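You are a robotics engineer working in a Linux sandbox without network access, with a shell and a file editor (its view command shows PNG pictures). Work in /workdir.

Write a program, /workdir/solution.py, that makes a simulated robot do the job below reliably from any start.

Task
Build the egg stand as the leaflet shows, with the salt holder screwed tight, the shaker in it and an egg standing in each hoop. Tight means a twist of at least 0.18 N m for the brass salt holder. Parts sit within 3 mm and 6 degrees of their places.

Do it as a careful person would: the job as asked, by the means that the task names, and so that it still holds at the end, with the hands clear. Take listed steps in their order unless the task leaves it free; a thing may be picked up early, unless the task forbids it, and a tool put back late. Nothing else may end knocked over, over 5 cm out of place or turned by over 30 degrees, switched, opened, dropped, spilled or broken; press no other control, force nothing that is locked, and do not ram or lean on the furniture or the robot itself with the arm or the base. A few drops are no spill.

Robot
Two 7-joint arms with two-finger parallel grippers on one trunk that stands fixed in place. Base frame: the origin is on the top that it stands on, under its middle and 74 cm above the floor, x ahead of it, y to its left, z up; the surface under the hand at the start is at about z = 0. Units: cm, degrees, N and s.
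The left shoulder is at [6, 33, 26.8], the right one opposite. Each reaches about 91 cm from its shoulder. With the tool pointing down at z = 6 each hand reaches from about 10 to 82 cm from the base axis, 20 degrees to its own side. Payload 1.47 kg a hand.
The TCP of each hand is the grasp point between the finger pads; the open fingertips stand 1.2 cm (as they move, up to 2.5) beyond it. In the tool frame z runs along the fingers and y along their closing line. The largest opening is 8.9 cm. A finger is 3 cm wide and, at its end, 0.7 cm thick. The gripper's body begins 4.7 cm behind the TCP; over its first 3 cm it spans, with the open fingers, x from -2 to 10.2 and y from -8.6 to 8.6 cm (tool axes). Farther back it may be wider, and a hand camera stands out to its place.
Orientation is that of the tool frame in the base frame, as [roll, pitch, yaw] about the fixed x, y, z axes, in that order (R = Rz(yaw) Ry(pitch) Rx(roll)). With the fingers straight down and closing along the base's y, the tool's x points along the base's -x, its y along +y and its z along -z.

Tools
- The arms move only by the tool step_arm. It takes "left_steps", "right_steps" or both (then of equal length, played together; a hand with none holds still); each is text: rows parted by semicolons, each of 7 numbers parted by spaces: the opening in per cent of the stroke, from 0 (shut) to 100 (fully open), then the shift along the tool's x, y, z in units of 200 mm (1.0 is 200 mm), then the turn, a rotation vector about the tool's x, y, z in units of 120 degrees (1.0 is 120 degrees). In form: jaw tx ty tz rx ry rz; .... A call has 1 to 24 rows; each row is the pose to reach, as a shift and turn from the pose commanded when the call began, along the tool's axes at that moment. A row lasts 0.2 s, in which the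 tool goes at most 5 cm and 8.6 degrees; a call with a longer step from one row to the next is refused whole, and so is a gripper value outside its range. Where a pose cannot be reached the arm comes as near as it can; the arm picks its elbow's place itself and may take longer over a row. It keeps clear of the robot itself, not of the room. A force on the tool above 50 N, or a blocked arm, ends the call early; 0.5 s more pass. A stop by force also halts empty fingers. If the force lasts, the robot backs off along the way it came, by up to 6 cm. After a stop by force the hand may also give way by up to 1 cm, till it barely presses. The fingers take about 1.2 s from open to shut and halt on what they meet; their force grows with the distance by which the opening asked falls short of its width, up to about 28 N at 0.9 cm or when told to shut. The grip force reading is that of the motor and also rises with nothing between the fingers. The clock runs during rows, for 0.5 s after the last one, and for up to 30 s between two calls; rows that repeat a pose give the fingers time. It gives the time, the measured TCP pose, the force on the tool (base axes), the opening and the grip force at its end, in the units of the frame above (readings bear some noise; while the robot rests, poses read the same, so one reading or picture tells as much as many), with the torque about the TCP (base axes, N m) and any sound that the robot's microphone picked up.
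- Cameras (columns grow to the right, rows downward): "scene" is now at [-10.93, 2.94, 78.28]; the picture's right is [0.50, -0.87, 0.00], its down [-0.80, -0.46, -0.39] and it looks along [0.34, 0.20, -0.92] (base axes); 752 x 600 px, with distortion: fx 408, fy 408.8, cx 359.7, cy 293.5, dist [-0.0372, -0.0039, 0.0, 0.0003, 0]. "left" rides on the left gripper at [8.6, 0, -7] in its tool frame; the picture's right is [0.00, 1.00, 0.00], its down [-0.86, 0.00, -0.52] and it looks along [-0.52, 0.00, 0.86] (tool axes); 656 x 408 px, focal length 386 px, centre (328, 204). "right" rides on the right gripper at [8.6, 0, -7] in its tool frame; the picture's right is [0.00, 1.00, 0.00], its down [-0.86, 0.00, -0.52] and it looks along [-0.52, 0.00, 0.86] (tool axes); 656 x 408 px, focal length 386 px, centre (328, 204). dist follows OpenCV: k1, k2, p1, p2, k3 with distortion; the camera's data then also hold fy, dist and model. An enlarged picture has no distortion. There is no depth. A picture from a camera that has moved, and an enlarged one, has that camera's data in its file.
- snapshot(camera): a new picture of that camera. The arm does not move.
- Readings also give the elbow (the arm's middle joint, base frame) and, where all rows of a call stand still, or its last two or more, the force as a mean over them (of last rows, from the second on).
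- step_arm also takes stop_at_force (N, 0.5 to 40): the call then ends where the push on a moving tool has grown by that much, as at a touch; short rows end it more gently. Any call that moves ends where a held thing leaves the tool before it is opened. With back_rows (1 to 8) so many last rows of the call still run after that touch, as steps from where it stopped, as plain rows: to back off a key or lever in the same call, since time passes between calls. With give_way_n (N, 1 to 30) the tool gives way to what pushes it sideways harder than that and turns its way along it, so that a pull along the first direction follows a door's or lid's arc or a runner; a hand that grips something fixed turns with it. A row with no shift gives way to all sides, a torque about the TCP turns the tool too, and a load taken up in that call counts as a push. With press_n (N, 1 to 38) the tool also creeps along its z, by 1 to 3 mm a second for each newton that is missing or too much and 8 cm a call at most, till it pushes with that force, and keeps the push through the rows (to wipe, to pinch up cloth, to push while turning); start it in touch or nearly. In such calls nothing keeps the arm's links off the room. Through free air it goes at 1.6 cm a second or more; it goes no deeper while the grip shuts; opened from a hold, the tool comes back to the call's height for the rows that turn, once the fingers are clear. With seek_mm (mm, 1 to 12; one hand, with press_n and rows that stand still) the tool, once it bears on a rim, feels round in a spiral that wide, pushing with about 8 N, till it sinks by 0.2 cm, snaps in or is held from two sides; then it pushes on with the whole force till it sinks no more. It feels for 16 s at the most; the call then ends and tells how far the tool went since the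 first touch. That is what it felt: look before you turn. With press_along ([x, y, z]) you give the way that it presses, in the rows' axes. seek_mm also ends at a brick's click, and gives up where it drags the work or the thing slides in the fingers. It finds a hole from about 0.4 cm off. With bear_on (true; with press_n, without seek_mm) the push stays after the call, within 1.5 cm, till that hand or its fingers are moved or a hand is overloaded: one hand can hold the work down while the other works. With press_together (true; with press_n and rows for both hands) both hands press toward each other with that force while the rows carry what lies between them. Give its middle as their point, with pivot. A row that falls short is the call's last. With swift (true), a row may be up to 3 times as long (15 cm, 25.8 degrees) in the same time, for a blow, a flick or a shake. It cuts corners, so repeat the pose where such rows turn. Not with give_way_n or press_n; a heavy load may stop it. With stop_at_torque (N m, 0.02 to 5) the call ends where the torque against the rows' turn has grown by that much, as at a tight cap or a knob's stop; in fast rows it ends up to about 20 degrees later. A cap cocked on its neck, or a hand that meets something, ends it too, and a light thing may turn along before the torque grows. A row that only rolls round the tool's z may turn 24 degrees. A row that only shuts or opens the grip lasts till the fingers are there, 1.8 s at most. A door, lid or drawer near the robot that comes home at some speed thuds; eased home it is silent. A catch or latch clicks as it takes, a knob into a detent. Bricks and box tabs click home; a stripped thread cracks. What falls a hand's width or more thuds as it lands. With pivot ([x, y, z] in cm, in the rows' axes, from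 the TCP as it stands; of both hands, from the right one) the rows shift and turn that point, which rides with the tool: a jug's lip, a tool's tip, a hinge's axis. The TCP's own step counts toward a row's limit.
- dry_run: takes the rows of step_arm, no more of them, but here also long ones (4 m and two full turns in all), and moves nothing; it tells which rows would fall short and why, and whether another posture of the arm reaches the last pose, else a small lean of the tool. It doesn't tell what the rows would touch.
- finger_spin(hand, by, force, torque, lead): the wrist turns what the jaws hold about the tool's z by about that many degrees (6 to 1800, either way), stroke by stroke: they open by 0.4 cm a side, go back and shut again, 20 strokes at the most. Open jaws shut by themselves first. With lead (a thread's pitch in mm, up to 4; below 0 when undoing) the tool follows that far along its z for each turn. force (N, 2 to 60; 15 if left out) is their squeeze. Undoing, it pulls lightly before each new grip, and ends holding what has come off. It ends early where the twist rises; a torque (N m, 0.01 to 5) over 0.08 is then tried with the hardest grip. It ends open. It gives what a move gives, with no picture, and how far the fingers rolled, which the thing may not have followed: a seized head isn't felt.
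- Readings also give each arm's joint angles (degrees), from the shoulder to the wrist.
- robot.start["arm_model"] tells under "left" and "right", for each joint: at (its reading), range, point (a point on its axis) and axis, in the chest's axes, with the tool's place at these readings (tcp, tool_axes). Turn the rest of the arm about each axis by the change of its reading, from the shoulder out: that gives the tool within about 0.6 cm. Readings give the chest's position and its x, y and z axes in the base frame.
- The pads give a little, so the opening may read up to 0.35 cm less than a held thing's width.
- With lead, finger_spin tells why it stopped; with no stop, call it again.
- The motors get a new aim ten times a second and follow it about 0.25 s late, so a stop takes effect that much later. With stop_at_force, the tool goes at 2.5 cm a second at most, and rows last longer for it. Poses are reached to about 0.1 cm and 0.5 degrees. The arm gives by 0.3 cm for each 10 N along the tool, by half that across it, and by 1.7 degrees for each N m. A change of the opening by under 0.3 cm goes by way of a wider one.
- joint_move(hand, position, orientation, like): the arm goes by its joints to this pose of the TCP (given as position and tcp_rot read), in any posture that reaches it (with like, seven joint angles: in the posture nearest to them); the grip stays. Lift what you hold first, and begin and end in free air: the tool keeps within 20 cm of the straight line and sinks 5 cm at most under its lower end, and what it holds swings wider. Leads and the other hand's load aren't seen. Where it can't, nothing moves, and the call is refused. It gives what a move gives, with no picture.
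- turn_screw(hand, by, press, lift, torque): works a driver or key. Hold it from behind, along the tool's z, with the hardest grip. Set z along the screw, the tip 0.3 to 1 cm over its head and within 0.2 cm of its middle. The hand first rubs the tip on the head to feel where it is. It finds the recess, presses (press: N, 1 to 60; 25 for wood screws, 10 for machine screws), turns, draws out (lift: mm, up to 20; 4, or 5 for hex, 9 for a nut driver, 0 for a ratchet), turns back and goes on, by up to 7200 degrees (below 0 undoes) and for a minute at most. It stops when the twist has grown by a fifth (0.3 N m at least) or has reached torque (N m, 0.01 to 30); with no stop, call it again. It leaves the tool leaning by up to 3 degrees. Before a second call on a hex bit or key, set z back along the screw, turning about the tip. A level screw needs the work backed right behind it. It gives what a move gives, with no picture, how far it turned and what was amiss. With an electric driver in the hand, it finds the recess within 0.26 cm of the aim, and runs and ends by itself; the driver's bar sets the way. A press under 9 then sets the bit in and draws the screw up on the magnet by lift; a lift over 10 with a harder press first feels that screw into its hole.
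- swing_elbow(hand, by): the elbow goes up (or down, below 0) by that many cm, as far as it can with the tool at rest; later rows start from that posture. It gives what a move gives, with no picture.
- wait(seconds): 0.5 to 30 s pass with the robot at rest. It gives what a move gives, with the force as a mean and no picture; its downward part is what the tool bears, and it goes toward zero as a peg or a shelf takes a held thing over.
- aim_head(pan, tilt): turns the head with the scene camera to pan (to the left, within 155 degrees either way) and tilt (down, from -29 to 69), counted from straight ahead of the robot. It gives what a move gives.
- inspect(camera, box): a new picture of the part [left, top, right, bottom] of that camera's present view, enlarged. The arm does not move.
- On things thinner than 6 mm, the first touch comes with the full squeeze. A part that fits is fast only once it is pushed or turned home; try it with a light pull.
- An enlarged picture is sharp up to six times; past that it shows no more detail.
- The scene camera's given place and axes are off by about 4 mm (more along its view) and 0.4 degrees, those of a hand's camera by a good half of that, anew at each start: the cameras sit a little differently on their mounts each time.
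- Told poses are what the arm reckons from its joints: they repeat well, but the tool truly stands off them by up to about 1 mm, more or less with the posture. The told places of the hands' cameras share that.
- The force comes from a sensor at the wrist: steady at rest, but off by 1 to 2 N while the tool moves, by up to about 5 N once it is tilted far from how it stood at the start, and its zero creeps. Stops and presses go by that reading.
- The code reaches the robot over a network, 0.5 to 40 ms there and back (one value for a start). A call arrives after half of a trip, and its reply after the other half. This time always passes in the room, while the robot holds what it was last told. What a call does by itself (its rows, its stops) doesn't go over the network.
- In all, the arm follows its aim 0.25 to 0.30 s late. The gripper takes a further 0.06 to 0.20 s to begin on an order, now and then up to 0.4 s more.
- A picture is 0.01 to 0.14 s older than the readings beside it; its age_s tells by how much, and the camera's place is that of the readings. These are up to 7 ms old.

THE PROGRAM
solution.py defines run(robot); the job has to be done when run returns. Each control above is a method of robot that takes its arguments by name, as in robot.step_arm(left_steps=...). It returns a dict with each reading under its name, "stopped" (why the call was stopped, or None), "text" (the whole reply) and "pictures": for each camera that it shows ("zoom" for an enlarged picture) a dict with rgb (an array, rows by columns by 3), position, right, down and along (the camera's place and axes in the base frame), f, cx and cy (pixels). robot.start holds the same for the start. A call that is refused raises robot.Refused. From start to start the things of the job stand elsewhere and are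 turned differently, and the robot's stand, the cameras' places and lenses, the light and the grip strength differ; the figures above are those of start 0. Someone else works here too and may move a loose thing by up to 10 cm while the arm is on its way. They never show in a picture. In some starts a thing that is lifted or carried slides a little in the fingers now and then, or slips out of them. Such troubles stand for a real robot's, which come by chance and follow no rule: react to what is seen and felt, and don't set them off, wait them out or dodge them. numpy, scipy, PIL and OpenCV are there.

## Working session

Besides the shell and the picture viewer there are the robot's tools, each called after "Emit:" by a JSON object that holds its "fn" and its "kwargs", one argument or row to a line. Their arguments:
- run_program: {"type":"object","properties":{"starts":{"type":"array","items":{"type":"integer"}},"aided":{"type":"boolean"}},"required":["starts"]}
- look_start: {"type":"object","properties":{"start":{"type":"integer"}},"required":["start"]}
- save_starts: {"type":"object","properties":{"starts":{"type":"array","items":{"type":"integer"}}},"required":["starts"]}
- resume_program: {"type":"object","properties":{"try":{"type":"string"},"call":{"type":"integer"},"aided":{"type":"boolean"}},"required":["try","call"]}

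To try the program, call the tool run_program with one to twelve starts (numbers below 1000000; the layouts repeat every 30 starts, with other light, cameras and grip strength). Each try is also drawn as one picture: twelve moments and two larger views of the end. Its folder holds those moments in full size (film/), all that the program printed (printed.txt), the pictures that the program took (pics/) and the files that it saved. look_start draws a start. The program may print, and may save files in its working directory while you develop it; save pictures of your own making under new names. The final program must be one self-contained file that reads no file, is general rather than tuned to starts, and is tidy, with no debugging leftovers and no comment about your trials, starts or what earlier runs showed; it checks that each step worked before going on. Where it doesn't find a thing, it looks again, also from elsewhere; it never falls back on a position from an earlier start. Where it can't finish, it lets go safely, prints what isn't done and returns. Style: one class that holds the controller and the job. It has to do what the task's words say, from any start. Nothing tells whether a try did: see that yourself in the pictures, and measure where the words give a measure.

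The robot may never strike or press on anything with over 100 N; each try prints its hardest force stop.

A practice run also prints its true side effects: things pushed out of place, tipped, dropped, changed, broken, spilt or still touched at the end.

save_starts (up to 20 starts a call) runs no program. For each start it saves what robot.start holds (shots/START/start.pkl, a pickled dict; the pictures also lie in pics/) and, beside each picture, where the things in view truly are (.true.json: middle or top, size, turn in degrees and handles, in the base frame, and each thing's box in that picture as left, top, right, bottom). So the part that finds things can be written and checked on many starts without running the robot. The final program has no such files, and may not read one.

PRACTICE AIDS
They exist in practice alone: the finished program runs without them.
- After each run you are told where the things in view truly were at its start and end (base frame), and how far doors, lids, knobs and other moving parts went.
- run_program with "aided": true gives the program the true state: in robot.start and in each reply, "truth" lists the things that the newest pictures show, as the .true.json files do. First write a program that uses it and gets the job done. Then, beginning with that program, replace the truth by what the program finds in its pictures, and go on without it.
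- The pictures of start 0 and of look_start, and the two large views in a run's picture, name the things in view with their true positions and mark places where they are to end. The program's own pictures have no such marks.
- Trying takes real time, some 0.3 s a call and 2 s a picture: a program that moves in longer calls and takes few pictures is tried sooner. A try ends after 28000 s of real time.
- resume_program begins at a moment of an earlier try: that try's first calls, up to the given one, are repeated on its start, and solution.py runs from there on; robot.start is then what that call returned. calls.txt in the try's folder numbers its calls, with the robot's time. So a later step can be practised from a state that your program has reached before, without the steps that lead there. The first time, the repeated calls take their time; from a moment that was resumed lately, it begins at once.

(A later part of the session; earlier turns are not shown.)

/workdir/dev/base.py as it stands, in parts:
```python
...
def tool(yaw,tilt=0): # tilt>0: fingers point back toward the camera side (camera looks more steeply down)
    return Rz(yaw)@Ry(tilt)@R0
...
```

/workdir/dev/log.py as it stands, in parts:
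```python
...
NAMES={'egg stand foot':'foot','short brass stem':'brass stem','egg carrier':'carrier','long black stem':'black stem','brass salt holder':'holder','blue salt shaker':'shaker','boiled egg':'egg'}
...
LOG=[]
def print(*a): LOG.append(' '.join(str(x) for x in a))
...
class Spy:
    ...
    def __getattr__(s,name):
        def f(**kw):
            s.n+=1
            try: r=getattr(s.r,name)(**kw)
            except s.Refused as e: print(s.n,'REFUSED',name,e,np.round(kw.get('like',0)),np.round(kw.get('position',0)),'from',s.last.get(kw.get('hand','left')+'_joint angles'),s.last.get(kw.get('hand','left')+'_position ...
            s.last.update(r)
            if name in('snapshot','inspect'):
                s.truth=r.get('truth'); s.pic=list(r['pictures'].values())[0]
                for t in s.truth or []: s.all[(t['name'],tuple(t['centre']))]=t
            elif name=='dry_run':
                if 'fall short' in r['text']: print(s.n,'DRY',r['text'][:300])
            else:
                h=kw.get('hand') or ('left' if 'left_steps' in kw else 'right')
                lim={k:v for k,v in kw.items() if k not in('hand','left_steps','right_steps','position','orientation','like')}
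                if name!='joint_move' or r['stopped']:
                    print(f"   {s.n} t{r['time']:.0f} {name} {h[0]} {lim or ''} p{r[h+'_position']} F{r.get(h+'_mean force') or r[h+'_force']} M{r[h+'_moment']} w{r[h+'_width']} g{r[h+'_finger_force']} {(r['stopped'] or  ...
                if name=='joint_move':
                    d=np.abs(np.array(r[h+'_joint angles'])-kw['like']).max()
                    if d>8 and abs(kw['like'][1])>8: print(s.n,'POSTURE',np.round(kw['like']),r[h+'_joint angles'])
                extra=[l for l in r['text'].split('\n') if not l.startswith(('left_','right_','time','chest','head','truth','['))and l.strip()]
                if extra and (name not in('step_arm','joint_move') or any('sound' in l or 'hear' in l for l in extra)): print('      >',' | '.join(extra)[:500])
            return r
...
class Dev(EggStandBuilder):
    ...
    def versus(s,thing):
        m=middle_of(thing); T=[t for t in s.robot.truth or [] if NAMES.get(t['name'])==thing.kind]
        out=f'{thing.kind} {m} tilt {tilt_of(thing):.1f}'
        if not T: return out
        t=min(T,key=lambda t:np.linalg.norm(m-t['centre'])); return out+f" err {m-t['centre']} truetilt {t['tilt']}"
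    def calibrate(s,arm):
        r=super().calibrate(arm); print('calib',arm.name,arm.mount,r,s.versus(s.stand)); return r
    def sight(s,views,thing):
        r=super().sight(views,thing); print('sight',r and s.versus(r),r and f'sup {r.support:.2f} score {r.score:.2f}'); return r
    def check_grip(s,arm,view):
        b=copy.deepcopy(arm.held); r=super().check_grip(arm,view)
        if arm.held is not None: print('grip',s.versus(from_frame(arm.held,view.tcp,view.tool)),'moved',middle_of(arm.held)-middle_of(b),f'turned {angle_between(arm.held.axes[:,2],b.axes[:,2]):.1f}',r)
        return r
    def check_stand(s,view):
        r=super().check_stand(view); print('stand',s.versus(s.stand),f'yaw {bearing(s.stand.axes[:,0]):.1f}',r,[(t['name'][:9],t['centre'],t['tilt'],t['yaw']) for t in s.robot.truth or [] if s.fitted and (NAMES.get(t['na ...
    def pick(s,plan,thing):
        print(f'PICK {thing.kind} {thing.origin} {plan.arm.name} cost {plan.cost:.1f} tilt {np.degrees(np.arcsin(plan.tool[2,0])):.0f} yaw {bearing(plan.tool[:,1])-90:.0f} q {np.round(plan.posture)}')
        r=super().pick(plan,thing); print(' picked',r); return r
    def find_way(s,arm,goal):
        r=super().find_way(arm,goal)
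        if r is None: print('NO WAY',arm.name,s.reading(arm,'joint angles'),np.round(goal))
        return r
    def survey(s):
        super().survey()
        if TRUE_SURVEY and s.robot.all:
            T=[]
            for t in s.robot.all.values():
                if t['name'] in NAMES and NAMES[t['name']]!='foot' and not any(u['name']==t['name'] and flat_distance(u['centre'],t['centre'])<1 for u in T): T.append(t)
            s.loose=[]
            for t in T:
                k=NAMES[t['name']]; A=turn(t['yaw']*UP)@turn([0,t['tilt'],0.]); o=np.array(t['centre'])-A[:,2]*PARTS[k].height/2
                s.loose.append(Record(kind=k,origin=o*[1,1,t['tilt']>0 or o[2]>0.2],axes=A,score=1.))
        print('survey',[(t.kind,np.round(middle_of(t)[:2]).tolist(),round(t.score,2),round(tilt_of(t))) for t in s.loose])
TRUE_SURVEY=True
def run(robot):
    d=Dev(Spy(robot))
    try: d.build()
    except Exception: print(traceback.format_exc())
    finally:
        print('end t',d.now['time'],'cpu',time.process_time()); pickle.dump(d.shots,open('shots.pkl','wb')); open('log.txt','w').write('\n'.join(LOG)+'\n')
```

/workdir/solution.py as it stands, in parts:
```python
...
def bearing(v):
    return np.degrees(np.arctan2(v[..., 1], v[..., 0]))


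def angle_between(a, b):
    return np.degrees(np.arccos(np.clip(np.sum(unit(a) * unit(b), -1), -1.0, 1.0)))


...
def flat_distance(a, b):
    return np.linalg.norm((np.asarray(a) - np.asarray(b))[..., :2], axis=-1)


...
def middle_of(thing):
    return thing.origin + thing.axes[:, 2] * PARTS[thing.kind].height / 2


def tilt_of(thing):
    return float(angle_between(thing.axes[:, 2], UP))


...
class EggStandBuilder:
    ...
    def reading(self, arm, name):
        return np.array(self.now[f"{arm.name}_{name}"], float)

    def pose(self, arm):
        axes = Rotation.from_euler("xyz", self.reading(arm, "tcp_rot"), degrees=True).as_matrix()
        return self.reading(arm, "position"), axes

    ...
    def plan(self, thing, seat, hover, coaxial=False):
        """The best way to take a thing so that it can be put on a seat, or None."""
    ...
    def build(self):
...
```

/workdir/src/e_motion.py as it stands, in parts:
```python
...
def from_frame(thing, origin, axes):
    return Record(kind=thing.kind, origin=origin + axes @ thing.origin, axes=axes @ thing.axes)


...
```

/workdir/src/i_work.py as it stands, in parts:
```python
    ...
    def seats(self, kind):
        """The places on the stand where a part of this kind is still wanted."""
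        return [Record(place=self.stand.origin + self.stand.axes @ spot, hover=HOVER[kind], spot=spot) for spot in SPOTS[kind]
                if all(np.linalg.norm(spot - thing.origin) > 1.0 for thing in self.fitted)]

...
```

```bash
cd /workdir && python3 - <<'E'
s=open('dev/log.py').read()
i=s.index("    def calibrate(s,arm):")
s=s[:i]+'''    def calibrate(s,arm):
        r=super().calibrate(arm); print('calib',arm.name,arm.mount,r,s.versus(s.stand)); return r
    def sight(s,view,plan):
        try: r=super().sight(view,plan)
        except RuntimeError: print('SIGHT refuted',s.versus(plan.thing)); raise
        t=plan.thing; print('sight',r,s.versus(t),f'sup {t.support:.2f} score {t.score:.2f}'); return r
    def study(s,thing):
        super().study(thing); print('STUDY',s.versus(thing),f'score {thing.score:.2f}')
    def check_grip(s,arm,view):
        b=copy.deepcopy(arm.held); r=super().check_grip(arm,view)
        if arm.held is not None: print('grip',s.versus(from_frame(arm.held,view.tcp,view.tool)),'moved',middle_of(arm.held)-middle_of(b),f'turned {angle_between(arm.held.axes[:,2],b.axes[:,2]):.1f}',r)
        return r
    def fit_stand(s,views,origin):
        r=super().fit_stand(views,origin); print('stand',s.versus(s.stand),f'yaw {bearing(s.stand.axes[:,0]):.1f}',r,[(t['name'][:9],t['tilt'],t['yaw']) for t in s.robot.truth or [] if NAMES.get(t['name']) in('foot','carrier') and flat_distance(t['centre'],s.stand.origin)<2]); return r
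    def review(s,views,kind,spot):
        n=len(s.fitted); r=super().review(views,kind,spot); print('review' if len(s.fitted)>n else 'REVIEW-BAD',len(views),s.versus(r),f'sup {r.support:.2f} score {r.score:.2f}'); return r
    def choose(s,kind):
        t=time.process_time(); plan=super().choose(kind); thing=plan.thing
        print(f'PICK {thing.kind} {thing.origin} {plan.arm.name} cost {plan.cost:.1f} tilt {np.degrees(np.arcsin(plan.tool[2,0])):.0f} yaw {bearing(plan.tool[:,1])-90:.0f} q {np.round(plan.posture)} cpu {time.process_time()-t:.1f} call {s.robot.n}')
        return plan
    def carry(s,arm,seats):
        r=super().carry(arm,seats); tool=s.pose(arm)[1]
        print('CARRY',r and r[0].place,'table' if seats[0].spot is None else '',f'tilt {np.degrees(np.arcsin(tool[2,0])):.0f} yaw {bearing(tool[:,1])-90:.0f} call {s.robot.n}'); return r
    def look_again(s,kind):
        print('LOOK AGAIN',s.doubt,'call',s.robot.n); super().look_again(kind)
    def find_way(s,arm,goal):
        r=super().find_way(arm,goal)
        if r is None: print('NO WAY',arm.name,s.reading(arm,'joint angles'),np.round(goal))
        return r
    def note_things(s,*a,**k):
        super().note_things(*a,**k)
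        print('noted',[(t.kind,np.round(middle_of(t)[:2]).tolist(),round(t.score,2),round(tilt_of(t))) for t in s.loose])
def run(robot):
    d=Dev(Spy(robot))
    try: d.build()
    except Exception: print(traceback.format_exc())
    finally:
        builtins.print('\\n'.join(l[:200] for l in LOG if l.startswith(('Setback','Giving','Not fitted','The ','Traceback')))[-900:])
        print('end t',d.now['time'],'cpu',time.process_time()); pickle.dump(d.shots,open('shots.pkl','wb')); open('log.txt','w').write('\\n'.join(LOG)+'\\n')
'''
s=s.replace("                if name=='joint_move':\n","                if name=='wait' and not s.__dict__.get('told'): s.told=1; print('WAITKEYS',list(r),r['text'][:900])\n                if name=='joint_move':\n")
open('dev/log.py','w').write(s)
E
cat src/*.py dev/log.py > solution.py && python3 -c "import solution" && cat src/e_motion.py | sed -n 120,251p
```

```text
def thing_columns(thing):
    part, z = PARTS[thing.kind], thing.origin[2]
    if thing.kind == "foot":
        return [column(thing.origin, radius, z + top) for radius, top in ((6.75, 1.0), (5.2, 1.6), (3.2, 2.2), (0.4, ROD_TOP))]
    if thing.kind == "carrier":
        hoops = thing.origin + HOOP_PLACES @ thing.axes.T
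        return [column(thing.origin, 1.3, z + part.height)] + [column(p, HOOP_OUTER, p[2] + HOOP_HEIGHT) for p in hoops]
    if thing.kind == "egg":
        return [column(p, r, p[2] + r, rounding=r) for *p, r in thing_balls(thing)]
    if tilt_of(thing) < 10.0:
        return [column(thing.origin, part.radius, z + part.height)]
    return [column(p, r, p[2] + r, rounding=r / 2) for *p, r in thing_balls(thing)]


def thing_balls(thing):
    """Balls that about cover a part."""
    part = PARTS[thing.kind]
    if thing.kind == "carrier":
        balls = [(*place, HOOP_OUTER) for place in HOOP_PLACES] + [(0, 0, 0.9, 1.6)]
    elif thing.kind == "egg":
        balls = [(0, 0, 2.3, 2.25), (0, 0, 3.85, 1.85)]
    else:
        balls = [(0, 0, t * part.height, 1.1 * part.radius) for t in (0.2, 0.5, 0.8)]
    return placed(np.array(balls, float), thing.origin[None], thing.axes[None])[0]


def column_gap(balls, columns):
    """Least distance from the balls of each pose to upright, rounded cylinders."""
    least = np.full(len(balls), 99.0)
    low, high = (balls[..., :3] - balls[..., 3:]).min((0, 1)) - 4, (balls[..., :3] + balls[..., 3:]).max((0, 1)) + 4
    for x, y, radius, bottom, top, rounding in columns:
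        if top < low[2] or not (low[0] - radius < x < high[0] + radius and low[1] - radius < y < high[1] + radius):
            continue
        out = np.hypot(balls[..., 0] - x, balls[..., 1] - y) - radius + rounding
        over = np.maximum(balls[..., 2] - top, bottom - balls[..., 2]) + rounding
        gap = np.hypot(out.clip(0), over.clip(0)) + np.minimum(np.maximum(out, over), 0) - rounding
        least = np.minimum(least, (gap - balls[..., 3]).min(1))
    return least


def leaflet_gap(balls, leaflet):
    """Least distance from the balls of each pose to the leaflet, a wedge behind its lower front edge."""
    back, side, z = np.moveaxis((balls[..., :3] - leaflet.origin) @ leaflet.axes, -1, 0)
    face = (z * LEAFLET_LEAN - back * LEAFLET_HEIGHT) / math.hypot(LEAFLET_LEAN, LEAFLET_HEIGHT)
    section = np.maximum(np.maximum(face, -back), np.maximum(z - LEAFLET_HEIGHT, back - LEAFLET_DEPTH))
    beside = np.abs(side) - LEAFLET_WIDTH / 2
    gap = np.hypot(section.clip(0), beside.clip(0)) + np.minimum(np.maximum(section, beside), 0)
    return (gap - balls[..., 3]).min(1)


# ---------------------------------------------------------------- grips

# at: the grip's height on the part; width: the part's there; clear: how far the fingers stay above its
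# underside; squeeze: by how much the opening asked falls short of the width.
GRIPS = {
    "brass stem": Record(at=2.2, width=2.4, clear=0.6, squeeze=0.8),
    "carrier": Record(at=1.4, width=2.6, clear=0.75, squeeze=1.0),
    "black stem": Record(at=3.0, width=2.4, clear=0.6, squeeze=0.8),
    "holder": Record(at=2.5, width=4.1, clear=1.3, squeeze=0.8),
    "shaker": Record(at=3.6, width=3.2, clear=2.4, squeeze=0.6),
    "egg": Record(at=2.65, width=4.4, clear=1.3, squeeze=0.45),
}
OVERLAP, PAD_HALF = 1.0, 1.6


def grip_frames(thing):
    """The tool frames in which the fingers can close on a thing."""
    axis = thing.axes[:, 2]
    yaws, tilts = bearing(axis) + np.arange(0.0, 360.0, 15.0), (-30.0, -15.0, 0.0, 15.0, 30.0, 45.0, 60.0)
    if thing.kind == "carrier":
        yaws, tilts = bearing(thing.axes[:, 0]) + np.arange(30.0, 360.0, 60.0), (-8.0, 0.0, 8.0)
    tools = tool_axes(*(a.ravel() for a in np.meshgrid(yaws, tilts)))
    return tools[np.abs(tools[:, :, 1] @ axis) < (0.4 if thing.kind == "egg" else 0.15)]


def grip_places(thing, tools):
    """The TCP for each tool frame that grips a thing."""
    grip, axis = GRIPS[thing.kind], thing.axes[:, 2]
    ends = thing.origin + grip.at * axis + OVERLAP * tools[:, :, 2]
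    for way, least in ((axis, axis @ thing.origin + grip.clear), (UP, 0.25)):
        lowest = ends @ way - PAD_HALF * np.abs(tools[:, :, 0] @ way)
        ends = ends + (least - lowest).clip(0)[:, None] * way
    return ends - fingertip(grip.width) * tools[:, :, 2]


def approach_paths(tcps, tools, rise=6.5):
    """Ways in to grips: along the fingers, and the last bit straight down."""
    near, back = tcps + 1.5 * UP, tools[:, :, 2] * (rise / np.minimum(tools[:, 2:, 2], -0.7))
    return np.stack([near + back, near + back * 2 / 3, near + back / 3, near, tcps], 1)


def in_frame(thing, origin, axes):
    """A thing's pose as seen from a frame."""
    return Record(kind=thing.kind, origin=axes.T @ (thing.origin - origin), axes=axes.T @ thing.axes)


def from_frame(thing, origin, axes):
    return Record(kind=thing.kind, origin=origin + axes @ thing.origin, axes=axes @ thing.axes)


def aimed_shift(tcps, tools, target):
    """The level shift, of 5 cm at most, that brings a target to the middle of the hand camera's view."""
    eyes, along = tcps + tools @ CAMERA_PLACE, tools @ CAMERA_AXES[:, 2]
    shift = target - eyes - along * (target[2] - eyes[:, 2:]) / np.minimum(along[:, 2:], -0.1)
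    return unit(shift * [1, 1, 0]) * np.minimum(flat_distance(shift, np.zeros(3)), 5.0)[:, None]


def upright_frames(held, yaw):
    """The tool frames that hold a gripped thing upright."""
    level = tool_axes(yaw)
    tool = shortest_turn(level @ held.axes[:, 2], UP) @ level
    return turn(np.arange(0.0, 360.0, 15.0)[:, None] * UP) @ tool


def steepness(held):
    """The angle between a gripped thing's axis and the way back along the fingers."""
    return float(angle_between(held.axes[:, 2], -UP))


def footing(held):
    """The frame on which a gripped thing can rest on the table: its own, or one on its side."""
    if steepness(held) < 65.0:
        return held
    up = unit(np.cross(held.axes[:, 2], np.cross(held.axes[:, 2], UP + [1e-3, 0.0, 0.0])))
    return Record(kind=held.kind, origin=middle_of(held) - PARTS[held.kind].radius * up, axes=shortest_turn(UP, up))


def grip_suits(held):
    """Whether a part can go on the stand in this grip; the holder must lie along the axis that the wrist turns."""
    if held.kind == "holder":
        return steepness(held) < 3.5 and flat_distance(held.origin, np.zeros(3)) < 0.3
    return steepness(held) < 100.0
```

Emit:
{"fn": "run_program", "kwargs": {
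  "starts": [22,11],
  "aided": true
}}

```text
start 22: the program ran to its end; ended at 898 s after 453 calls; force stops 0; side effects: none; picture: runs/013_start22/film.png
truly, at the start (base frame, cm): egg stand foot middle [35.0, -14.2, 6.5], turned -85.0 degrees; short brass stem middle [28.2, -0.1, 1.7], turned -91.0 degrees; egg carrier middle [38.6, -35.5, 0.9], turned -30.0 degrees; long black stem middle [48.1, -14.4, 2.3], turned 104.0 degrees; blue salt shaker middle [24.1, -5.2, 3.2], turned -96.0 degrees; boiled egg middle [16.6, -10.6, 2.9], turned -172.0 degrees; boiled egg middle [23.8, 5.3, 2.9], turned -14.0 degrees; boiled egg middle [46.4, -4.2, 2.9], turned -177.0 degrees; boiled egg middle [9.6, -3.3, 2.9], turned 152.0 degrees; boiled egg middle [37.0, 21.0, 3.2], turned -9.0 degrees; boiled egg middle [38.5, 1.3, 2.9], turned 58.0 degrees; brass salt holder middle [16.4, -17.3, 1.8], turned -155.0 degrees; egg stand leaflet middle [61.2, -11.6, 13.3], turned -91.0 degrees; pulp egg flat middle [32.3, 15.6, 0.9], turned -101.0 degrees
truly, at the end (base frame, cm): egg stand foot middle [34.7, -14.1, 6.5], turned -88.0 degrees; short brass stem middle [34.7, -14.1, 3.9], turned -85.0 degrees; egg carrier middle [34.7, -14.1, 6.5], turned 20.0 degrees; long black stem middle [34.7, -14.0, 9.7], turned 103.0 degrees; blue salt shaker middle [34.6, -14.1, 16.8], turned -123.0 degrees; boiled egg middle [16.6, -10.6, 2.9], turned -172.0 degrees; boiled egg middle [23.8, 5.3, 2.9], turned -14.0 degrees; boiled egg middle [46.4, -4.2, 2.9], turned -177.0 degrees; boiled egg middle [9.6, -3.3, 2.9], turned 152.0 degrees; boiled egg middle [37.0, 21.0, 3.2], turned -9.0 degrees; boiled egg middle [38.5, 1.3, 2.9], turned 58.0 degrees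; brass salt holder middle [34.7, -14.1, 13.8], turned -170.0 degrees; peg board middle [26.0, -88.5, 1.0], turned -90.0 degrees; new red seal middle [25.0, -59.0, 0.4], turned -90.0 degrees; worn brown seal middle [33.0, -59.0, 0.4], turned -90.0 degrees
Setback: the black stem is not where it was seen.
Setback: the black stem is not where it was seen.
Setback: the shaker is not in its place.
Setback: the shaker is not to be seen.
Setback: there is no way to take the shaker.
Setback: there is no way to take the shaker.
Setback: there is no way to take the shaker.
Setback: the shaker is not where it was seen.
Setback: there is no way to take the shaker.
Setback: no hand can look at the place.
Setback: there is no way to take the shaker.
Setback: no hand can look at the place.
Setback: there is no way to take the shaker.
Giving up: the shaker could not be fitted.
Not fitted: 1 x shaker, 6 x egg.

start 11: the program ran to its end; ended at 458 s after 202 calls; force stops 0; side effects: none; picture: runs/013_start11/film.png
truly, at the start (base frame, cm): egg stand foot middle [38.4, 5.2, 6.5], turned -172.0 degrees; short brass stem middle [14.3, -17.9, 1.7], turned 173.0 degrees; egg carrier middle [38.7, -16.4, 0.9], turned 59.0 degrees; long black stem middle [20.2, -2.2, 2.3], turned 25.0 degrees; blue salt shaker middle [14.1, 4.4, 3.2], turned 147.0 degrees; boiled egg middle [46.9, 41.1, 2.9], turned -27.0 degrees; boiled egg middle [9.1, 15.0, 2.9], turned 34.0 degrees; boiled egg middle [16.5, 20.5, 2.9], turned -81.0 degrees; boiled egg middle [42.1, 21.8, 2.9], turned 76.0 degrees; boiled egg middle [51.5, 32.9, 2.9], turned -133.0 degrees; boiled egg middle [31.7, 21.0, 2.9], turned 69.0 degrees; brass salt holder middle [21.8, 13.1, 1.8], turned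 121.0 degrees; egg stand leaflet middle [61.9, 7.0, 13.3], turned -90.0 degrees; pulp egg flat middle [32.0, 33.0, 0.9], turned -90.0 degrees; yellow scrap tray middle [43.0, -36.0, 1.3], turned -90.0 degrees
truly, at the end (base frame, cm): egg stand foot middle [38.4, 5.2, 6.5], turned -172.0 degrees; short brass stem middle [38.3, 5.2, 3.9], turned -172.0 degrees; egg carrier middle [38.5, 5.3, 6.5], turned 53.0 degrees; long black stem middle [38.4, 5.2, 9.7], turned 30.0 degrees; blue salt shaker middle [38.5, 5.3, 16.8], turned -156.0 degrees; boiled egg middle [46.9, 41.1, 2.9], turned -27.0 degrees; boiled egg middle [9.1, 15.0, 2.9], turned 34.0 degrees; boiled egg middle [16.5, 20.5, 2.9], turned -81.0 degrees; boiled egg middle [42.1, 21.8, 2.9], turned 76.0 degrees; boiled egg middle [51.5, 32.9, 2.9], turned -133.0 degrees; boiled egg middle [31.7, 21.0, 2.9], turned 69.0 degrees; brass salt holder middle [38.4, 5.2, 13.8], turned 115.0 degrees; peg board middle [26.0, -68.5, 1.0], turned -90.0 degrees
Setback: the shaker is not in its place.
Setback: there is no way to take the shaker.
Setback: no hand can look at the place.
Setback: there is no way to take the shaker.
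Setback: no hand can look at the place.
Setback: there is no way to take the shaker.
Setback: no hand can look at the place.
Setback: there is no way to take the shaker.
Setback: no hand can look at the place.
Setback: there is no way to take the shaker.
Setback: no hand can look at the place.
Giving up: the shaker could not be fitted.
Not fitted: 1 x shaker, 6 x egg.
```

```bash
cd /workdir && grep -v '^   ' runs/013_start22/log.txt | cut -c1-260 | head -120
```

```text
noted [('carrier', [38.0, -35.0], np.float64(0.98), 0), ('black stem', [48.0, -14.0], np.float64(0.8), 0), ('holder', [16.0, -17.0], np.float64(0.8), 0), ('brass stem', [28.0, 0.0], np.float64(0.79), 0), ('egg', [9.0, -3.0], np.float64(0.76), 0), ('shaker', [2
calib right [-0.1  -0.26 -0.33  0.02 -0.16 -0.08] None foot [ 34.97 -14.26   6.43] tilt 0.0 err [-0.03 -0.06 -0.07] truetilt 0
calib left [-0.09 -0.14  0.22  0.33 -0.19 -0.09] None foot [ 34.96 -14.41   6.43] tilt 0.0 err [-0.04 -0.21 -0.07] truetilt 0
noted [('carrier', [39.0, -36.0], np.float64(0.98), 0), ('brass stem', [28.0, -0.0], np.float64(0.93), 0), ('egg', [37.0, 21.0], np.float64(0.9), 0), ('egg', [9.0, -3.0], np.float64(0.89), 0), ('egg', [16.0, -11.0], np.float64(0.88), 0), ('egg', [38.0, 1.0], n
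PICK brass stem [28.03 -0.2  -0.01] left cost 2.3 tilt 30 yaw 11 q [  39.   14.    0.  120.   24.   69. -144.] cpu 1.0 call 41
sight True brass stem [27.95 -0.18  1.68] tilt 0.0 err [-0.25 -0.08 -0.02] truetilt 0 sup 0.90 score 0.90
CARRY [ 34.96 -14.41   2.19]  tilt 30 yaw 30 call 52
grip brass stem [ 37.43 -13.04  17.55] tilt 0.3 err [-0.17 -0.14 -0.05] truetilt 0 moved [-0.02 -0.05 -0.01] turned 0.1 True
stand foot [ 34.77 -14.42   6.44] tilt 0.0 err [-0.23 -0.22 -0.06] truetilt 0 yaw -0.0 True [('egg stand', 0, -85.0)]
grip brass stem [ 34.74 -14.47  15.17] tilt 0.2 err [-0.16 -0.17 -0.03] truetilt 0 moved [ 0.02 -0.01  0.03] turned 0.3 True
WAITKEYS ['stopped', 'text', 'time', 'left_position', 'left_tcp_rot', 'left_force', 'left_mean force', 'left_moment', 'left_width', 'left_finger_force', 'left_joint angles', 'left_elbow', 'right_position', 'right_tcp_rot', 'right_force', 'right_mean force', 'r
left_position: [35.37, -14.02, 17.04]
left_tcp_rot: [-179.8, -29.8, -150.2]
left_force: [-0.1, -0.4, -0.4]
left_mean force: [-0.22, -0.34, -0.34]
left_moment: [0.04, -0.06, 0.0]
left_width: 2.24
left_finger_force: 16.8
left_joint angles: [42.5, 23.9, 5.4, 97.9, 29.2, 68.0, -116.1]
left_elbow: [17.89, 21.4, 51.52]
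right_position: [21.0, -75.01, 40.0]
right_tcp_rot: [-179.9, -0.1, -159.9]
right_force: [0.2, 0.1, 0.0]
right_mean force: [0.17, 0.09, -0.07]
right_moment: [-0.01, 0.03, 0.0]
right_width: 8.88
right_finger_force: 0.1
right_joint angles: [-63.6, -4.7, -6.3, 93.8, -0.6, 90.7, 90.1]
right_elbow: [6.71, -35.82, 56.4]
chest position: [-0.0, -0.0, 26.8]
chest axes: [[1.0, 0.0, 0.0], [0.0, 1.0, 0.0], [0.0, 0.0, 1.0]]
grip brass stem [ 35.24 -14.17   5.31] tilt 12.2 err [ 0.24  0.03 -0.29] truetilt 0 moved [-0.54 -0.01 -0.03] turned 12.3 True
grip brass stem [ 34.8  -14.49   5.36] tilt 2.0 err [-0.2  -0.29 -0.14] truetilt 0 moved [ 0.37 -0.03  0.22] turned 2.2 True
grip brass stem [ 34.81 -14.38   4.37] tilt 0.1 err [-0.19 -0.18 -0.13] truetilt 2 moved [ 0.03  0.03 -0.02] turned 0.2 True
grip brass stem [ 34.8  -14.37   4.33] tilt 0.1 err [-0.2  -0.17 -0.07] truetilt 2 moved [ 0.01  0.   -0.02] turned 0.0 True
grip brass stem [ 34.84 -14.43   4.33] tilt 0.2 err [-0.16 -0.23 -0.07] truetilt 2 moved [ 0.01 -0.02 -0.03] turned 0.0 True
stand foot [ 34.79 -14.36   6.42] tilt 0.0 err [-0.21 -0.16 -0.08] truetilt 0 yaw -0.0 True [('egg stand', 0, -85.0)]
review 1 brass stem [ 34.77 -14.35   3.82] tilt 0.0 err [-0.23 -0.15 -0.08] truetilt 0 sup 0.74 score 0.64
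PICK carrier [ 38.55 -35.6   -0.06] left cost 1.2 tilt 8 yaw -240 q [65. 65.  0. 38. -1. 70.  5.] cpu 0.2 call 86
sight True carrier [ 38.7  -35.71   0.92] tilt 0.0 err [ 0.1  -0.21  0.02] truetilt 0 sup 0.89 score 0.94
CARRY [ 34.79 -14.36   5.59]  tilt 8 yaw -180 call 99
grip carrier [ 33.97 -14.46  16.72] tilt 0.6 err [ 0.07 -0.06  0.02] truetilt 1 moved [-0.25  0.06 -0.01] turned 0.4 True
stand foot [ 35.02 -14.23   6.42] tilt 0.0 err [ 0.02 -0.03 -0.08] truetilt 0 yaw -0.0 True [('egg stand', 0, -85.0), ('egg carri', 1, 23.0)]
grip carrier [ 35.03 -14.23  14.32] tilt 0.1 err [ 0.03 -0.03  0.02] truetilt 0 moved [ 0.03 -0.02  0.04] turned 0.1 True
stand foot [ 35.03 -14.24   6.44] tilt 0.0 err [ 0.03 -0.04 -0.06] truetilt 0 yaw 83.0 True [('egg stand', 0, -85.0), ('egg carri', 0, 23.0)]
review 1 carrier [ 35.05 -14.24   6.54] tilt 0.0 err [ 0.05 -0.04  0.04] truetilt 0 sup 0.90 score 0.95
PICK black stem [ 47.98 -14.53  -0.  ] left cost 0.9 tilt 0 yaw 2 q [  49.   38.    0.   81.    0.   61. -129.] cpu 0.6 call 113
SIGHT refuted black stem [ 47.98 -14.53   2.3 ] tilt 0.0 err [-0.12 -0.13 -0.  ] truetilt 0
Setback: the black stem is not where it was seen.
LOOK AGAIN [ 47.98 -14.53   2.3 ] call 116
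stand foot [ 34.77 -14.27   6.12] tilt 0.0 err [-0.23 -0.07 -0.38] truetilt 0 yaw 83.1 True [('egg stand', 0, -85.0), ('egg carri', 0, 23.0)]
REVIEW-BAD 3 black stem [ 34.79 -14.27   9.26] tilt 0.0 err [-13.31   0.13   6.96] truetilt 0 sup 0.52 score 0.02
noted [('egg', [37.0, 21.0], np.float64(0.9), 0), ('egg', [9.0, -3.0], np.float64(0.89), 0), ('egg', [16.0, -11.0], np.float64(0.88), 0), ('egg', [38.0, 1.0], np.float64(0.88), 0), ('egg', [24.0, 5.0], np.float64(0.87), 0), ('shaker', [24.0, -5.0], np.float64(
stand foot [ 34.88 -14.34   6.48] tilt 0.0 err [-0.12 -0.14 -0.02] truetilt 0 yaw 83.0 True [('egg stand', 0, -85.0), ('egg carri', 0, 23.0)]
noted [('egg', [37.0, 21.0], np.float64(0.94), 0), ('shaker', [24.0, -5.0], np.float64(0.93), 0), ('egg', [16.0, -11.0], np.float64(0.93), 0), ('egg', [46.0, -4.0], np.float64(0.89), 0), ('holder', [16.0, -18.0], np.float64(0.81), 0), ('egg', [9.0, -3.0], np.f
PICK black stem [ 47.93 -14.54  -0.  ] right cost 2.2 tilt 0 yaw -14 q [  24.    6.    0.  128.   -0.   46. -142.] cpu 1.3 call 148
SIGHT refuted black stem [ 47.93 -14.54   2.3 ] tilt 0.0 err [-0.17 -0.14 -0.  ] truetilt 0
Setback: the black stem is not where it was seen.
LOOK AGAIN [ 47.93 -14.54   2.3 ] call 151
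stand foot [ 34.84 -14.24   6.35] tilt 0.0 err [-0.16 -0.04 -0.15] truetilt 0 yaw 83.0 True [('egg stand', 0, -85.0), ('egg carri', 0, 23.0)]
REVIEW-BAD 3 black stem [ 34.92 -14.17   9.61] tilt 0.0 err [-13.18   0.23   7.31] truetilt 0 sup 0.37 score 0.00
noted [('egg', [37.0, 21.0], np.float64(0.94), 0), ('shaker', [24.0, -5.0], np.float64(0.93), 0), ('egg', [16.0, -11.0], np.float64(0.93), 0), ('egg', [46.0, -4.0], np.float64(0.88), 0), ('holder', [16.0, -18.0], np.float64(0.81), 0), ('egg', [9.0, -3.0], np.f
stand foot [ 34.89 -14.32   6.42] tilt 0.0 err [-0.11 -0.12 -0.08] truetilt 0 yaw 83.0 True [('egg stand', 0, -85.0), ('egg carri', 0, 23.0)]
noted [('egg', [9.0, -3.0], np.float64(0.94), 0), ('egg', [16.0, -11.0], np.float64(0.93), 0), ('shaker', [24.0, -5.0], np.float64(0.91), 0), ('egg', [38.0, 1.0], np.float64(0.91), 0), ('egg', [24.0, 5.0], np.float64(0.9), 0), ('egg', [46.0, -4.0], np.float64(
PICK black stem [ 47.94 -14.51  -0.  ] left cost 1.2 tilt 0 yaw 37 q [ 49.  38.   0.  81.   0.  61. -94.] cpu 0.9 call 178
sight True black stem [ 47.87 -14.58   2.28] tilt 0.0 err [-0.23 -0.18 -0.02] truetilt 0 sup 0.81 score 0.45
CARRY [ 34.89 -14.32   7.38]  tilt -0 yaw 38 call 190
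grip black stem [ 34.39 -14.82  18.21] tilt 0.3 err [-0.11 -0.22  0.01] truetilt 0 moved [-0.03 -0.09  0.01] turned 0.1 True
stand foot [ 34.84 -14.46   6.46] tilt 0.0 err [-0.16 -0.26 -0.04] truetilt 0 yaw 83.0 True [('egg stand', 0, -85.0), ('egg carri', 0, 23.0)]
grip black stem [ 34.8  -14.52  15.75] tilt 0.2 err [-0.2  -0.22 -0.05] truetilt 0 moved [ 0.02 -0.    0.02] turned 0.0 True
stand foot [ 34.79 -14.44   6.41] tilt 0.0 err [-0.21 -0.24 -0.09] truetilt 0 yaw 82.9 True [('egg stand', 0, -85.0), ('egg carri', 0, 23.0)]
review 1 black stem [ 34.77 -14.42   9.64] tilt 0.0 err [-0.23 -0.22 -0.06] truetilt 0 sup 0.85 score 0.58
PICK holder [ 16.29 -17.41  -0.03] left cost 0.6 tilt 0 yaw -257 q [ 78.  16.   0. 116.   0.  48.   1.] cpu 0.2 call 204
sight True holder [ 16.41 -17.56   1.75] tilt 0.0 err [ 0.01 -0.26 -0.05] truetilt 0 sup 0.92 score 0.96
CARRY [ 34.79 -14.44  11.97]  tilt -0 yaw -247 call 216
grip holder [ 34.86 -14.8   17.64] tilt 0.1 err [ 0.06 -0.2  -0.06] truetilt 0 moved [-0.    0.11 -0.  ] turned 0.2 True
stand foot [ 34.97 -14.33   6.34] tilt 0.0 err [-0.03 -0.13 -0.16] truetilt 0 yaw 82.9 True [('egg stand', 0, -85.0), ('egg carri', 0, 23.0)]
grip holder [ 34.94 -14.34  15.29] tilt 0.1 err [ 0.04 -0.24 -0.01] truetilt 0 moved [ 0.01  0.03 -0.04] turned 0.1 True
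stand foot [ 34.63 -14.33   6.38] tilt 0.0 err [-0.07 -0.23 -0.12] truetilt 0 yaw 80.0 True [('egg stand', 0, -88.0), ('egg carri', 0, 20.0)]
review 1 holder [ 34.67 -14.29  13.68] tilt 0.2 err [-0.03 -0.19 -0.12] truetilt 0 sup 0.93 score 0.97
PICK shaker [23.97 -5.28 -0.01] left cost 1.1 tilt 0 yaw -268 q [ 65.  -1.   0. 135.   0.  46. -23.] cpu 1.4 call 229
sight True shaker [24.05 -5.47  3.12] tilt 0.0 err [-0.05 -0.27 -0.08] truetilt 0 sup 0.97 score 0.95
CARRY [ 34.63 -14.33  13.65]  tilt 0 yaw 65 call 242
grip shaker [ 33.6  -16.57  21.13] tilt 0.3 err [-0.1  -0.27  0.03] truetilt 0 moved [ 0.06  0.   -0.01] turned 0.3 True
stand foot [ 34.54 -14.29   6.34] tilt 0.0 err [-0.16 -0.19 -0.16] truetilt 0 yaw 80.0 True [('egg stand', 0, -88.0), ('egg carri', 0, 20.0)]
grip shaker [ 34.5  -14.3   19.29] tilt 0.3 err [-0.1  -0.3  -0.01] truetilt 0 moved [-0.02  0.02 -0.01] turned 0.1 True
stand foot [ 34.65 -14.31   6.42] tilt 0.0 err [-0.05 -0.21 -0.08] truetilt 0 yaw 80.0 True [('egg stand', 0, -88.0), ('egg carri', 0, 20.0)]
REVIEW-BAD 1 shaker [ 34.58 -14.31  16.82] tilt 0.2 err [-0.02 -0.21  0.02] truetilt 0 sup 0.96 score 0.00
stand foot [ 34.7  -14.22   6.22] tilt 0.0 err [ 0.   -0.12 -0.28] truetilt 0 yaw 80.1 True [('egg stand', 0, -88.0), ('egg carri', 0, 20.0)]
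REVIEW-BAD 3 shaker [ 34.66 -14.19  16.7 ] tilt 0.9 err [ 0.06 -0.09 -0.1 ] truetilt 0 sup 0.77 score 0.00
Setback: the shaker is not in its place.
LOOK AGAIN [ 34.54 -14.29  -0.09] call 260
stand foot [ 34.62 -14.22   6.17] tilt 0.0 err [-0.08 -0.12 -0.33] truetilt 0 yaw 80.1 True [('egg stand', 0, -88.0), ('egg carri', 0, 20.0)]
REVIEW-BAD 3 shaker [ 34.53 -14.22  16.67] tilt 0.3 err [-0.07 -0.12 -0.13] truetilt 0 sup 0.93 score 0.00
noted [('egg', [9.0, -3.0], np.float64(0.94), 0), ('egg', [16.0, -11.0], np.float64(0.93), 0), ('egg', [38.0, 1.0], np.float64(0.91), 0), ('egg', [24.0, 5.0], np.float64(0.9), 0), ('egg', [46.0, -4.0], np.float64(0.89), 0), ('egg', [37.0, 21.0], np.float64(0.8
stand foot [ 34.58 -14.15   6.44] tilt 0.0 err [-0.12 -0.05 -0.06] truetilt 0 yaw 80.2 True [('egg stand', 0, -88.0), ('egg carri', 0, 20.0)]
noted [('egg', [16.0, -11.0], np.float64(0.93), 0), ('egg', [37.0, 21.0], np.float64(0.93), 0), ('egg', [46.0, -4.0], np.float64(0.92), 0), ('egg', [9.0, -3.0], np.float64(0.91), 0), ('egg', [24.0, 5.0], np.float64(0.86), 0), ('egg', [38.0, 1.0], np.float64(0.
Setback: the shaker is not to be seen.
LOOK AGAIN [ 34.58 -14.15   0.  ] call 287
stand foot [ 34.65 -14.14   6.33] tilt 0.0 err [-0.05 -0.04 -0.17] truetilt 0 yaw 80.1 True [('egg stand', 0, -88.0), ('egg carri', 0, 20.0)]
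REVIEW-BAD 3 shaker [ 34.58 -14.14  16.76] tilt 0.6 err [-0.02 -0.04 -0.04] truetilt 0 sup 0.96 score 0.00
noted [('egg', [16.0, -11.0], np.float64(0.93), 0), ('egg', [37.0, 21.0], np.float64(0.93), 0), ('egg', [46.0, -4.0], np.float64(0.92), 0), ('egg', [9.0, -3.0], np.float64(0.91), 0), ('egg', [24.0, 5.0], np.float64(0.86), 0), ('egg', [38.0, 1.0], np.float64(0.
stand foot [ 34.62 -14.19   6.45] tilt 0.0 err [-0.08 -0.09 -0.05] truetilt 0 yaw 80.1 True [('egg stand', 0, -88.0), ('egg carri', 0, 20.0)]
noted [('egg', [16.0, -11.0], np.float64(0.93), 0), ('egg', [9.0, -3.0], np.float64(0.9), 0), ('egg', [38.0, 1.0], np.float64(0.89), 0), ('egg', [46.0, -4.0], np.float64(0.89), 0), ('egg', [24.0, 5.0], np.float64(0.88), 0), ('egg', [37.0, 21.0], np.float64(0.7
Setback: there is no way to take the shaker.
LOOK AGAIN [40.3 14.5  1.6] call 317
noted [('egg', [37.0, 21.0], np.float64(0.96), 0), ('egg', [16.0, -11.0], np.float64(0.93), 0), ('egg', [9.0, -3.0], np.float64(0.9), 0), ('egg', [46.0, -4.0], np.float64(0.89), 0), ('egg', [24.0, 5.0], np.float64(0.88), 0), ('egg', [38.0, 1.0], np.float64(0.7
stand foot [ 34.58 -14.16   6.5 ] tilt 0.0 err [-0.12 -0.06 -0.  ] truetilt 0 yaw 80.1 True [('egg stand', 0, -88.0), ('egg carri', 0, 20.0)]
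noted [('egg', [9.0, -3.0], np.float64(0.94), 0), ('egg', [37.0, 21.0], np.float64(0.93), 0), ('egg', [16.0, -11.0], np.float64(0.93), 0), ('egg', [46.0, -4.0], np.float64(0.89), 0), ('egg', [24.0, 5.0], np.float64(0.89), 0), ('egg', [38.0, 1.0], np.float64(0.
Setback: there is no way to take the shaker.
LOOK AGAIN [10.96 35.33  1.6 ] call 343
347 REFUSED joint_move it found no way there; nothing moved [-98. -69.  35. 147.  13. 121. 139.] [14. 38. 28.] from [-79.5, -36.7, 13.8, 120.8, 5.7, 105.6, 115.3] [18.63, 53.23, 38.38]
noted [('egg', [9.0, -3.0], np.float64(0.94), 0), ('egg', [37.0, 21.0], np.float64(0.93), 0), ('egg', [16.0, -11.0], np.float64(0.93), 0), ('egg', [46.0, -4.0], np.float64(0.89), 0), ('egg', [24.0, 5.0], np.float64(0.89), 0), ('egg', [38.0, 1.0], np.float64(0.
stand foot [ 34.62 -14.19   6.46] tilt 0.0 err [-0.08 -0.09 -0.04] truetilt 0 yaw 80.1 True [('egg stand', 0, -88.0), ('egg carri', 0, 20.0)]
noted [('egg', [9.0, -3.0], np.float64(0.93), 0), ('egg', [37.0, 21.0], np.float64(0.92), 0), ('egg', [16.0, -11.0], np.float64(0.91), 0), ('egg', [38.0, 1.0], np.float64(0.91), 0), ('egg', [46.0, -4.0], np.float64(0.89), 0), ('egg', [24.0, 5.0], np.float64(0.
Setback: there is no way to take the shaker.
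LOOK AGAIN [ 3.74 -1.9   1.6 ] call 372
NO WAY right [ 86.5 -36.3   3.9 140.9  -5.2  82.3 135.4] [ 143.  -48.  -35.  140.  -20.   92. -149.]
NO WAY right [136.8 -35.2 -36.4 137.2 -27.6  65.8  39.3] [ 143.  -48.  -35.  140.  -20.   92. -149.]
noted [('egg', [37.0, 21.0], np.float64(0.92), 0), ('egg', [16.0, -11.0], np.float64(0.91), 0), ('egg', [38.0, 1.0], np.float64(0.91), 0), ('egg', [46.0, -4.0], np.float64(0.89), 0), ('egg', [24.0, 5.0], np.float64(0.88), 0), ('egg', [10.0, -3.0], np.float64(0
```

```bash
cd /workdir && grep -A6 WAITKEYS runs/013_start11/log.txt | cut -c1-900; grep -v '^   ' runs/013_start11/log.txt | cut -c1-220 | grep -v -e '^left_' -e '^right_' | head -90
```

```text
WAITKEYS ['stopped', 'text', 'time', 'left_position', 'left_tcp_rot', 'left_force', 'left_mean force', 'left_moment', 'left_width', 'left_finger_force', 'left_joint angles', 'left_elbow', 'right_position', 'right_tcp_rot', 'right_force', 'right_mean force', 'right_moment', 'right_width', 'right_finger_force', 'right_joint angles', 'right_elbow', 'chest position', 'chest axes', 'head pan, tilt', 'truth', 'pictures'] time: 113.2
left_position: [39.0, 5.47, 17.08]
left_tcp_rot: [180.0, -30.4, -165.1]
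left_force: [0.5, 1.4, -0.8]
left_mean force: [0.52, 1.27, -0.69]
left_moment: [-0.17, 0.05, 0.09]
left_width: 2.27
noted [('carrier', [39.0, -16.0], np.float64(0.96), 0), ('shaker', [14.0, 5.0], np.float64(0.86), 0), ('black stem', [20.0, -2.0], np.float64(0.86), 0), ('egg', [9.0, 15.0], np.float64(0.86), 0), ('egg', [32.0, 21.0], np
calib right [ 0.07 -0.06  0.25 -0.03 -0.1  -0.1 ] None foot [38.45  5.2   6.48] tilt 0.0 err [ 0.05  0.   -0.02] truetilt 0
calib left [-0.03  0.18  0.47  0.18  0.14  0.1 ] None foot [38.34  5.3   6.48] tilt 0.0 err [-0.06  0.1  -0.02] truetilt 0
noted [('carrier', [39.0, -16.0], np.float64(0.97), 0), ('egg', [47.0, 41.0], np.float64(0.92), 0), ('shaker', [14.0, 4.0], np.float64(0.9), 0), ('egg', [16.0, 21.0], np.float64(0.88), 0), ('egg', [52.0, 33.0], np.float6
PICK brass stem [ 14.24 -17.88  -0.01] left cost 2.2 tilt 30 yaw -0 q [  65.   27.    0.  101.   29.   68. -130.] cpu 1.0 call 39
sight True brass stem [ 14.16 -17.78   1.69] tilt 0.0 err [-0.14  0.12 -0.01] truetilt 0 sup 0.88 score 0.86
CARRY [38.34  5.3   2.25]  tilt 30 yaw 15 call 50
grip brass stem [41.16  6.16 17.57] tilt 0.2 err [-0.04  0.06 -0.03] truetilt 0 moved [-0.07  0.06 -0.03] turned 0.2 True
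stand foot [38.32  5.32  6.46] tilt 0.0 err [-0.08  0.12 -0.04] truetilt 0 yaw 0.0 True [('egg stand', 0, -172.0)]
grip brass stem [38.28  5.34 15.2 ] tilt 0.3 err [-0.02  0.04  0.  ] truetilt 0 moved [ 0.05  0.01 -0.03] turned 0.2 True
WAITKEYS ['stopped', 'text', 'time', 'left_position', 'left_tcp_rot', 'left_force', 'left_mean force', 'left_moment', 'left_width', 'left_finger_force', 'left_joint angles', 'left_elbow', 'right_position', 'right_tcp_rot
chest position: [0.0, -0.01, 26.82]
chest axes: [[1.0, 0.0, 0.0], [0.0, 1.0, 0.0], [0.0, 0.0, 1.0]]
head pan, tilt: [2.2, 63.9]
stand foot [38.31  5.34  6.46] tilt 0.0 err [-0.09  0.14 -0.04] truetilt 0 yaw 0.0 True [('egg stand', 0, -172.0)]
review 1 brass stem [38.26  5.34  3.87] tilt 0.0 err [-0.04  0.14 -0.03] truetilt 0 sup 0.72 score 0.52
PICK carrier [ 38.7  -16.48   0.01] left cost 1.0 tilt 0 yaw 29 q [ 57.  30.   0.  95.   0.  55. -95.] cpu 0.3 call 64
sight True carrier [ 38.56 -16.3    0.93] tilt 0.0 err [-0.14  0.1   0.03] truetilt 0 sup 0.90 score 0.95
CARRY [38.31  5.34  5.63]  tilt 0 yaw 30 call 76
grip carrier [38.31  5.42 16.8 ] tilt 0.1 err [-0.09  0.02  0.1 ] truetilt 0 moved [-0.07  0.1  -0.01] turned 0.1 True
stand foot [38.34  5.31  6.45] tilt 0.0 err [-0.06  0.11 -0.05] truetilt 0 yaw 0.0 True [('egg stand', 0, -172.0), ('egg carri', 0, 53.0)]
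grip carrier [38.3   5.3  14.34] tilt 0.1 err [-0.1   0.1   0.04] truetilt 0 moved [0.02 0.   0.01] turned 0.0 True
stand foot [38.33  5.28  6.47] tilt 0.0 err [-0.07  0.08 -0.03] truetilt 0 yaw -6.6 True [('egg stand', 0, -172.0), ('egg carri', 0, 53.0)]
review 1 carrier [38.35  5.31  6.56] tilt 0.0 err [-0.15  0.01  0.06] truetilt 0 sup 0.85 score 0.92
PICK black stem [20.24 -2.16 -0.02] left cost 1.6 tilt 0 yaw 19 q [ 68.  -8.   0. 144.   0.  44. -93.] cpu 1.1 call 90
sight True black stem [20.11 -2.15  2.26] tilt 0.0 err [-0.09  0.05 -0.04] truetilt 0 sup 0.74 score 0.63
CARRY [38.33  5.28  7.44]  tilt 0 yaw 23 call 101
grip black stem [37.65  5.08 18.23] tilt 0.2 err [-0.05  0.08  0.03] truetilt 0 moved [-0.06  0.08 -0.04] turned 0.3 True
stand foot [38.35  5.33  6.49] tilt 0.0 err [-0.05  0.13 -0.01] truetilt 0 yaw -6.8 True [('egg stand', 0, -172.0), ('egg carri', 0, 53.0)]
grip black stem [38.39  5.39 15.78] tilt 0.2 err [-0.01  0.09 -0.02] truetilt 0 moved [ 0.01  0.02 -0.01] turned 0.0 True
stand foot [38.32  5.35  6.46] tilt 0.0 err [-0.08  0.15 -0.04] truetilt 0 yaw -6.8 True [('egg stand', 0, -172.0), ('egg carri', 0, 53.0)]
review 1 black stem [38.33  5.3   9.67] tilt 0.0 err [-0.07  0.1  -0.03] truetilt 0 sup 0.84 score 0.74
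PICK holder [21.84 13.21 -0.  ] left cost 4.8 tilt 0 yaw -27 q [  51.  -36.    0.  168.    0.   48. -156.] cpu 0.2 call 115
sight True holder [21.73 13.18  1.78] tilt 0.0 err [-0.07  0.08 -0.02] truetilt 0 sup 0.91 score 0.95
CARRY [38.32  5.35 12.03]  tilt 0 yaw -7 call 126
grip holder [37.97  5.47 17.69] tilt 0.4 err [-0.03  0.07 -0.01] truetilt 0 moved [ 0.02  0.07 -0.03] turned 0.1 True
stand foot [38.33  5.36  6.47] tilt 0.0 err [-0.07  0.16 -0.03] truetilt 0 yaw -6.8 True [('egg stand', 0, -172.0), ('egg carri', 0, 53.0)]
grip holder [38.36  5.31 15.33] tilt 0.3 err [-0.04  0.11  0.03] truetilt 0 moved [-0.   -0.04 -0.01] turned 0.1 True
stand foot [38.43  5.35  6.47] tilt 0.0 err [ 0.03  0.15 -0.03] truetilt 0 yaw -6.8 True [('egg stand', 0, -172.0), ('egg carri', 0, 53.0)]
review 1 holder [38.33  5.35 13.76] tilt 0.5 err [-0.07  0.15 -0.04] truetilt 0 sup 0.93 score 0.92
PICK shaker [14.1   4.44 -0.05] left cost 2.9 tilt -30 yaw -228 q [ 65.   6.   0. 126.   9.  77.  13.] cpu 1.1 call 139
sight True shaker [13.97  4.52  3.11] tilt 0.0 err [-0.13  0.12 -0.09] truetilt 0 sup 0.88 score 0.86
CARRY [38.43  5.35 13.74]  tilt -30 yaw -172 call 151
grip shaker [43.42  6.17 21.16] tilt 0.7 err [-0.08  0.07 -0.04] truetilt 0 moved [ 0.06 -0.09  0.01] turned 0.6 True
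stand foot [38.47  5.41  6.38] tilt 0.0 err [ 0.07  0.21 -0.12] truetilt 0 yaw -6.8 True [('egg stand', 0, -172.0), ('egg carri', 0, 53.0)]
grip shaker [38.51  5.41 19.41] tilt 0.4 err [-0.09  0.11  0.01] truetilt 0 moved [ 0.01  0.01 -0.07] turned 0.4 True
stand foot [38.46  5.39  6.43] tilt 0.0 err [ 0.06  0.19 -0.07] truetilt 0 yaw -6.8 True [('egg stand', 0, -172.0), ('egg carri', 0, 53.0)]
REVIEW-BAD 1 shaker [38.42  5.36 16.84] tilt 0.2 err [-0.08  0.06  0.04] truetilt 0 sup 0.97 score 0.00
stand foot [38.38  5.33  6.37] tilt 0.0 err [-0.02  0.13 -0.13] truetilt 0 yaw -6.9 True [('egg stand', 0, -172.0), ('egg carri', 0, 53.0)]
REVIEW-BAD 3 shaker [38.42  5.32 16.84] tilt 0.2 err [-0.08  0.02  0.04] truetilt 0 sup 0.95 score 0.00
Setback: the shaker is not in its place.
LOOK AGAIN [38.47  5.41 -0.06] call 169
stand foot [38.39  5.35  6.45] tilt 0.0 err [-0.01  0.15 -0.05] truetilt 0 yaw -6.8 True [('egg stand', 0, -172.0), ('egg carri', 0, 53.0)]
REVIEW-BAD 3 shaker [38.41  5.34 16.89] tilt 0.5 err [-0.09  0.04  0.09] truetilt 0 sup 0.92 score 0.00
noted [('egg', [47.0, 41.0], np.float64(0.92), 0), ('egg', [16.0, 21.0], np.float64(0.88), 0), ('egg', [52.0, 33.0], np.float64(0.86), 0), ('egg', [9.0, 15.0], np.float64(0.85), 0), ('egg', [32.0, 21.0], np.float64(0.84)
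stand foot [38.51  5.24  6.32] tilt 0.0 err [ 0.11  0.04 -0.18] truetilt 0 yaw -7.1 True [('egg stand', 0, -172.0), ('egg carri', 0, 53.0)]
noted [('egg', [16.0, 21.0], np.float64(0.87), 0), ('egg', [47.0, 41.0], np.float64(0.87), 0), ('egg', [52.0, 33.0], np.float64(0.84), 0), ('egg', [9.0, 15.0], np.float64(0.81), 0), ('egg', [42.0, 22.0], np.float64(0.79)
Setback: there is no way to take the shaker.
LOOK AGAIN [-1.86  4.15  1.6 ] call 200
Setback: no hand can look at the place.
Setback: there is no way to take the shaker.
LOOK AGAIN [-1.86  4.15  1.6 ] call 202
Setback: no hand can look at the place.
Setback: there is no way to take the shaker.
LOOK AGAIN [-1.86  4.15  1.6 ] call 202
Setback: no hand can look at the place.
Setback: there is no way to take the shaker.
LOOK AGAIN [-1.86  4.15  1.6 ] call 202
Setback: no hand can look at the place.
Setback: there is no way to take the shaker.
LOOK AGAIN [-1.86  4.15  1.6 ] call 202
Setback: no hand can look at the place.
Giving up: the shaker could not be fitted.
Not fitted: 1 x shaker, 6 x egg.
end t 458.3 cpu 43.337472516
```

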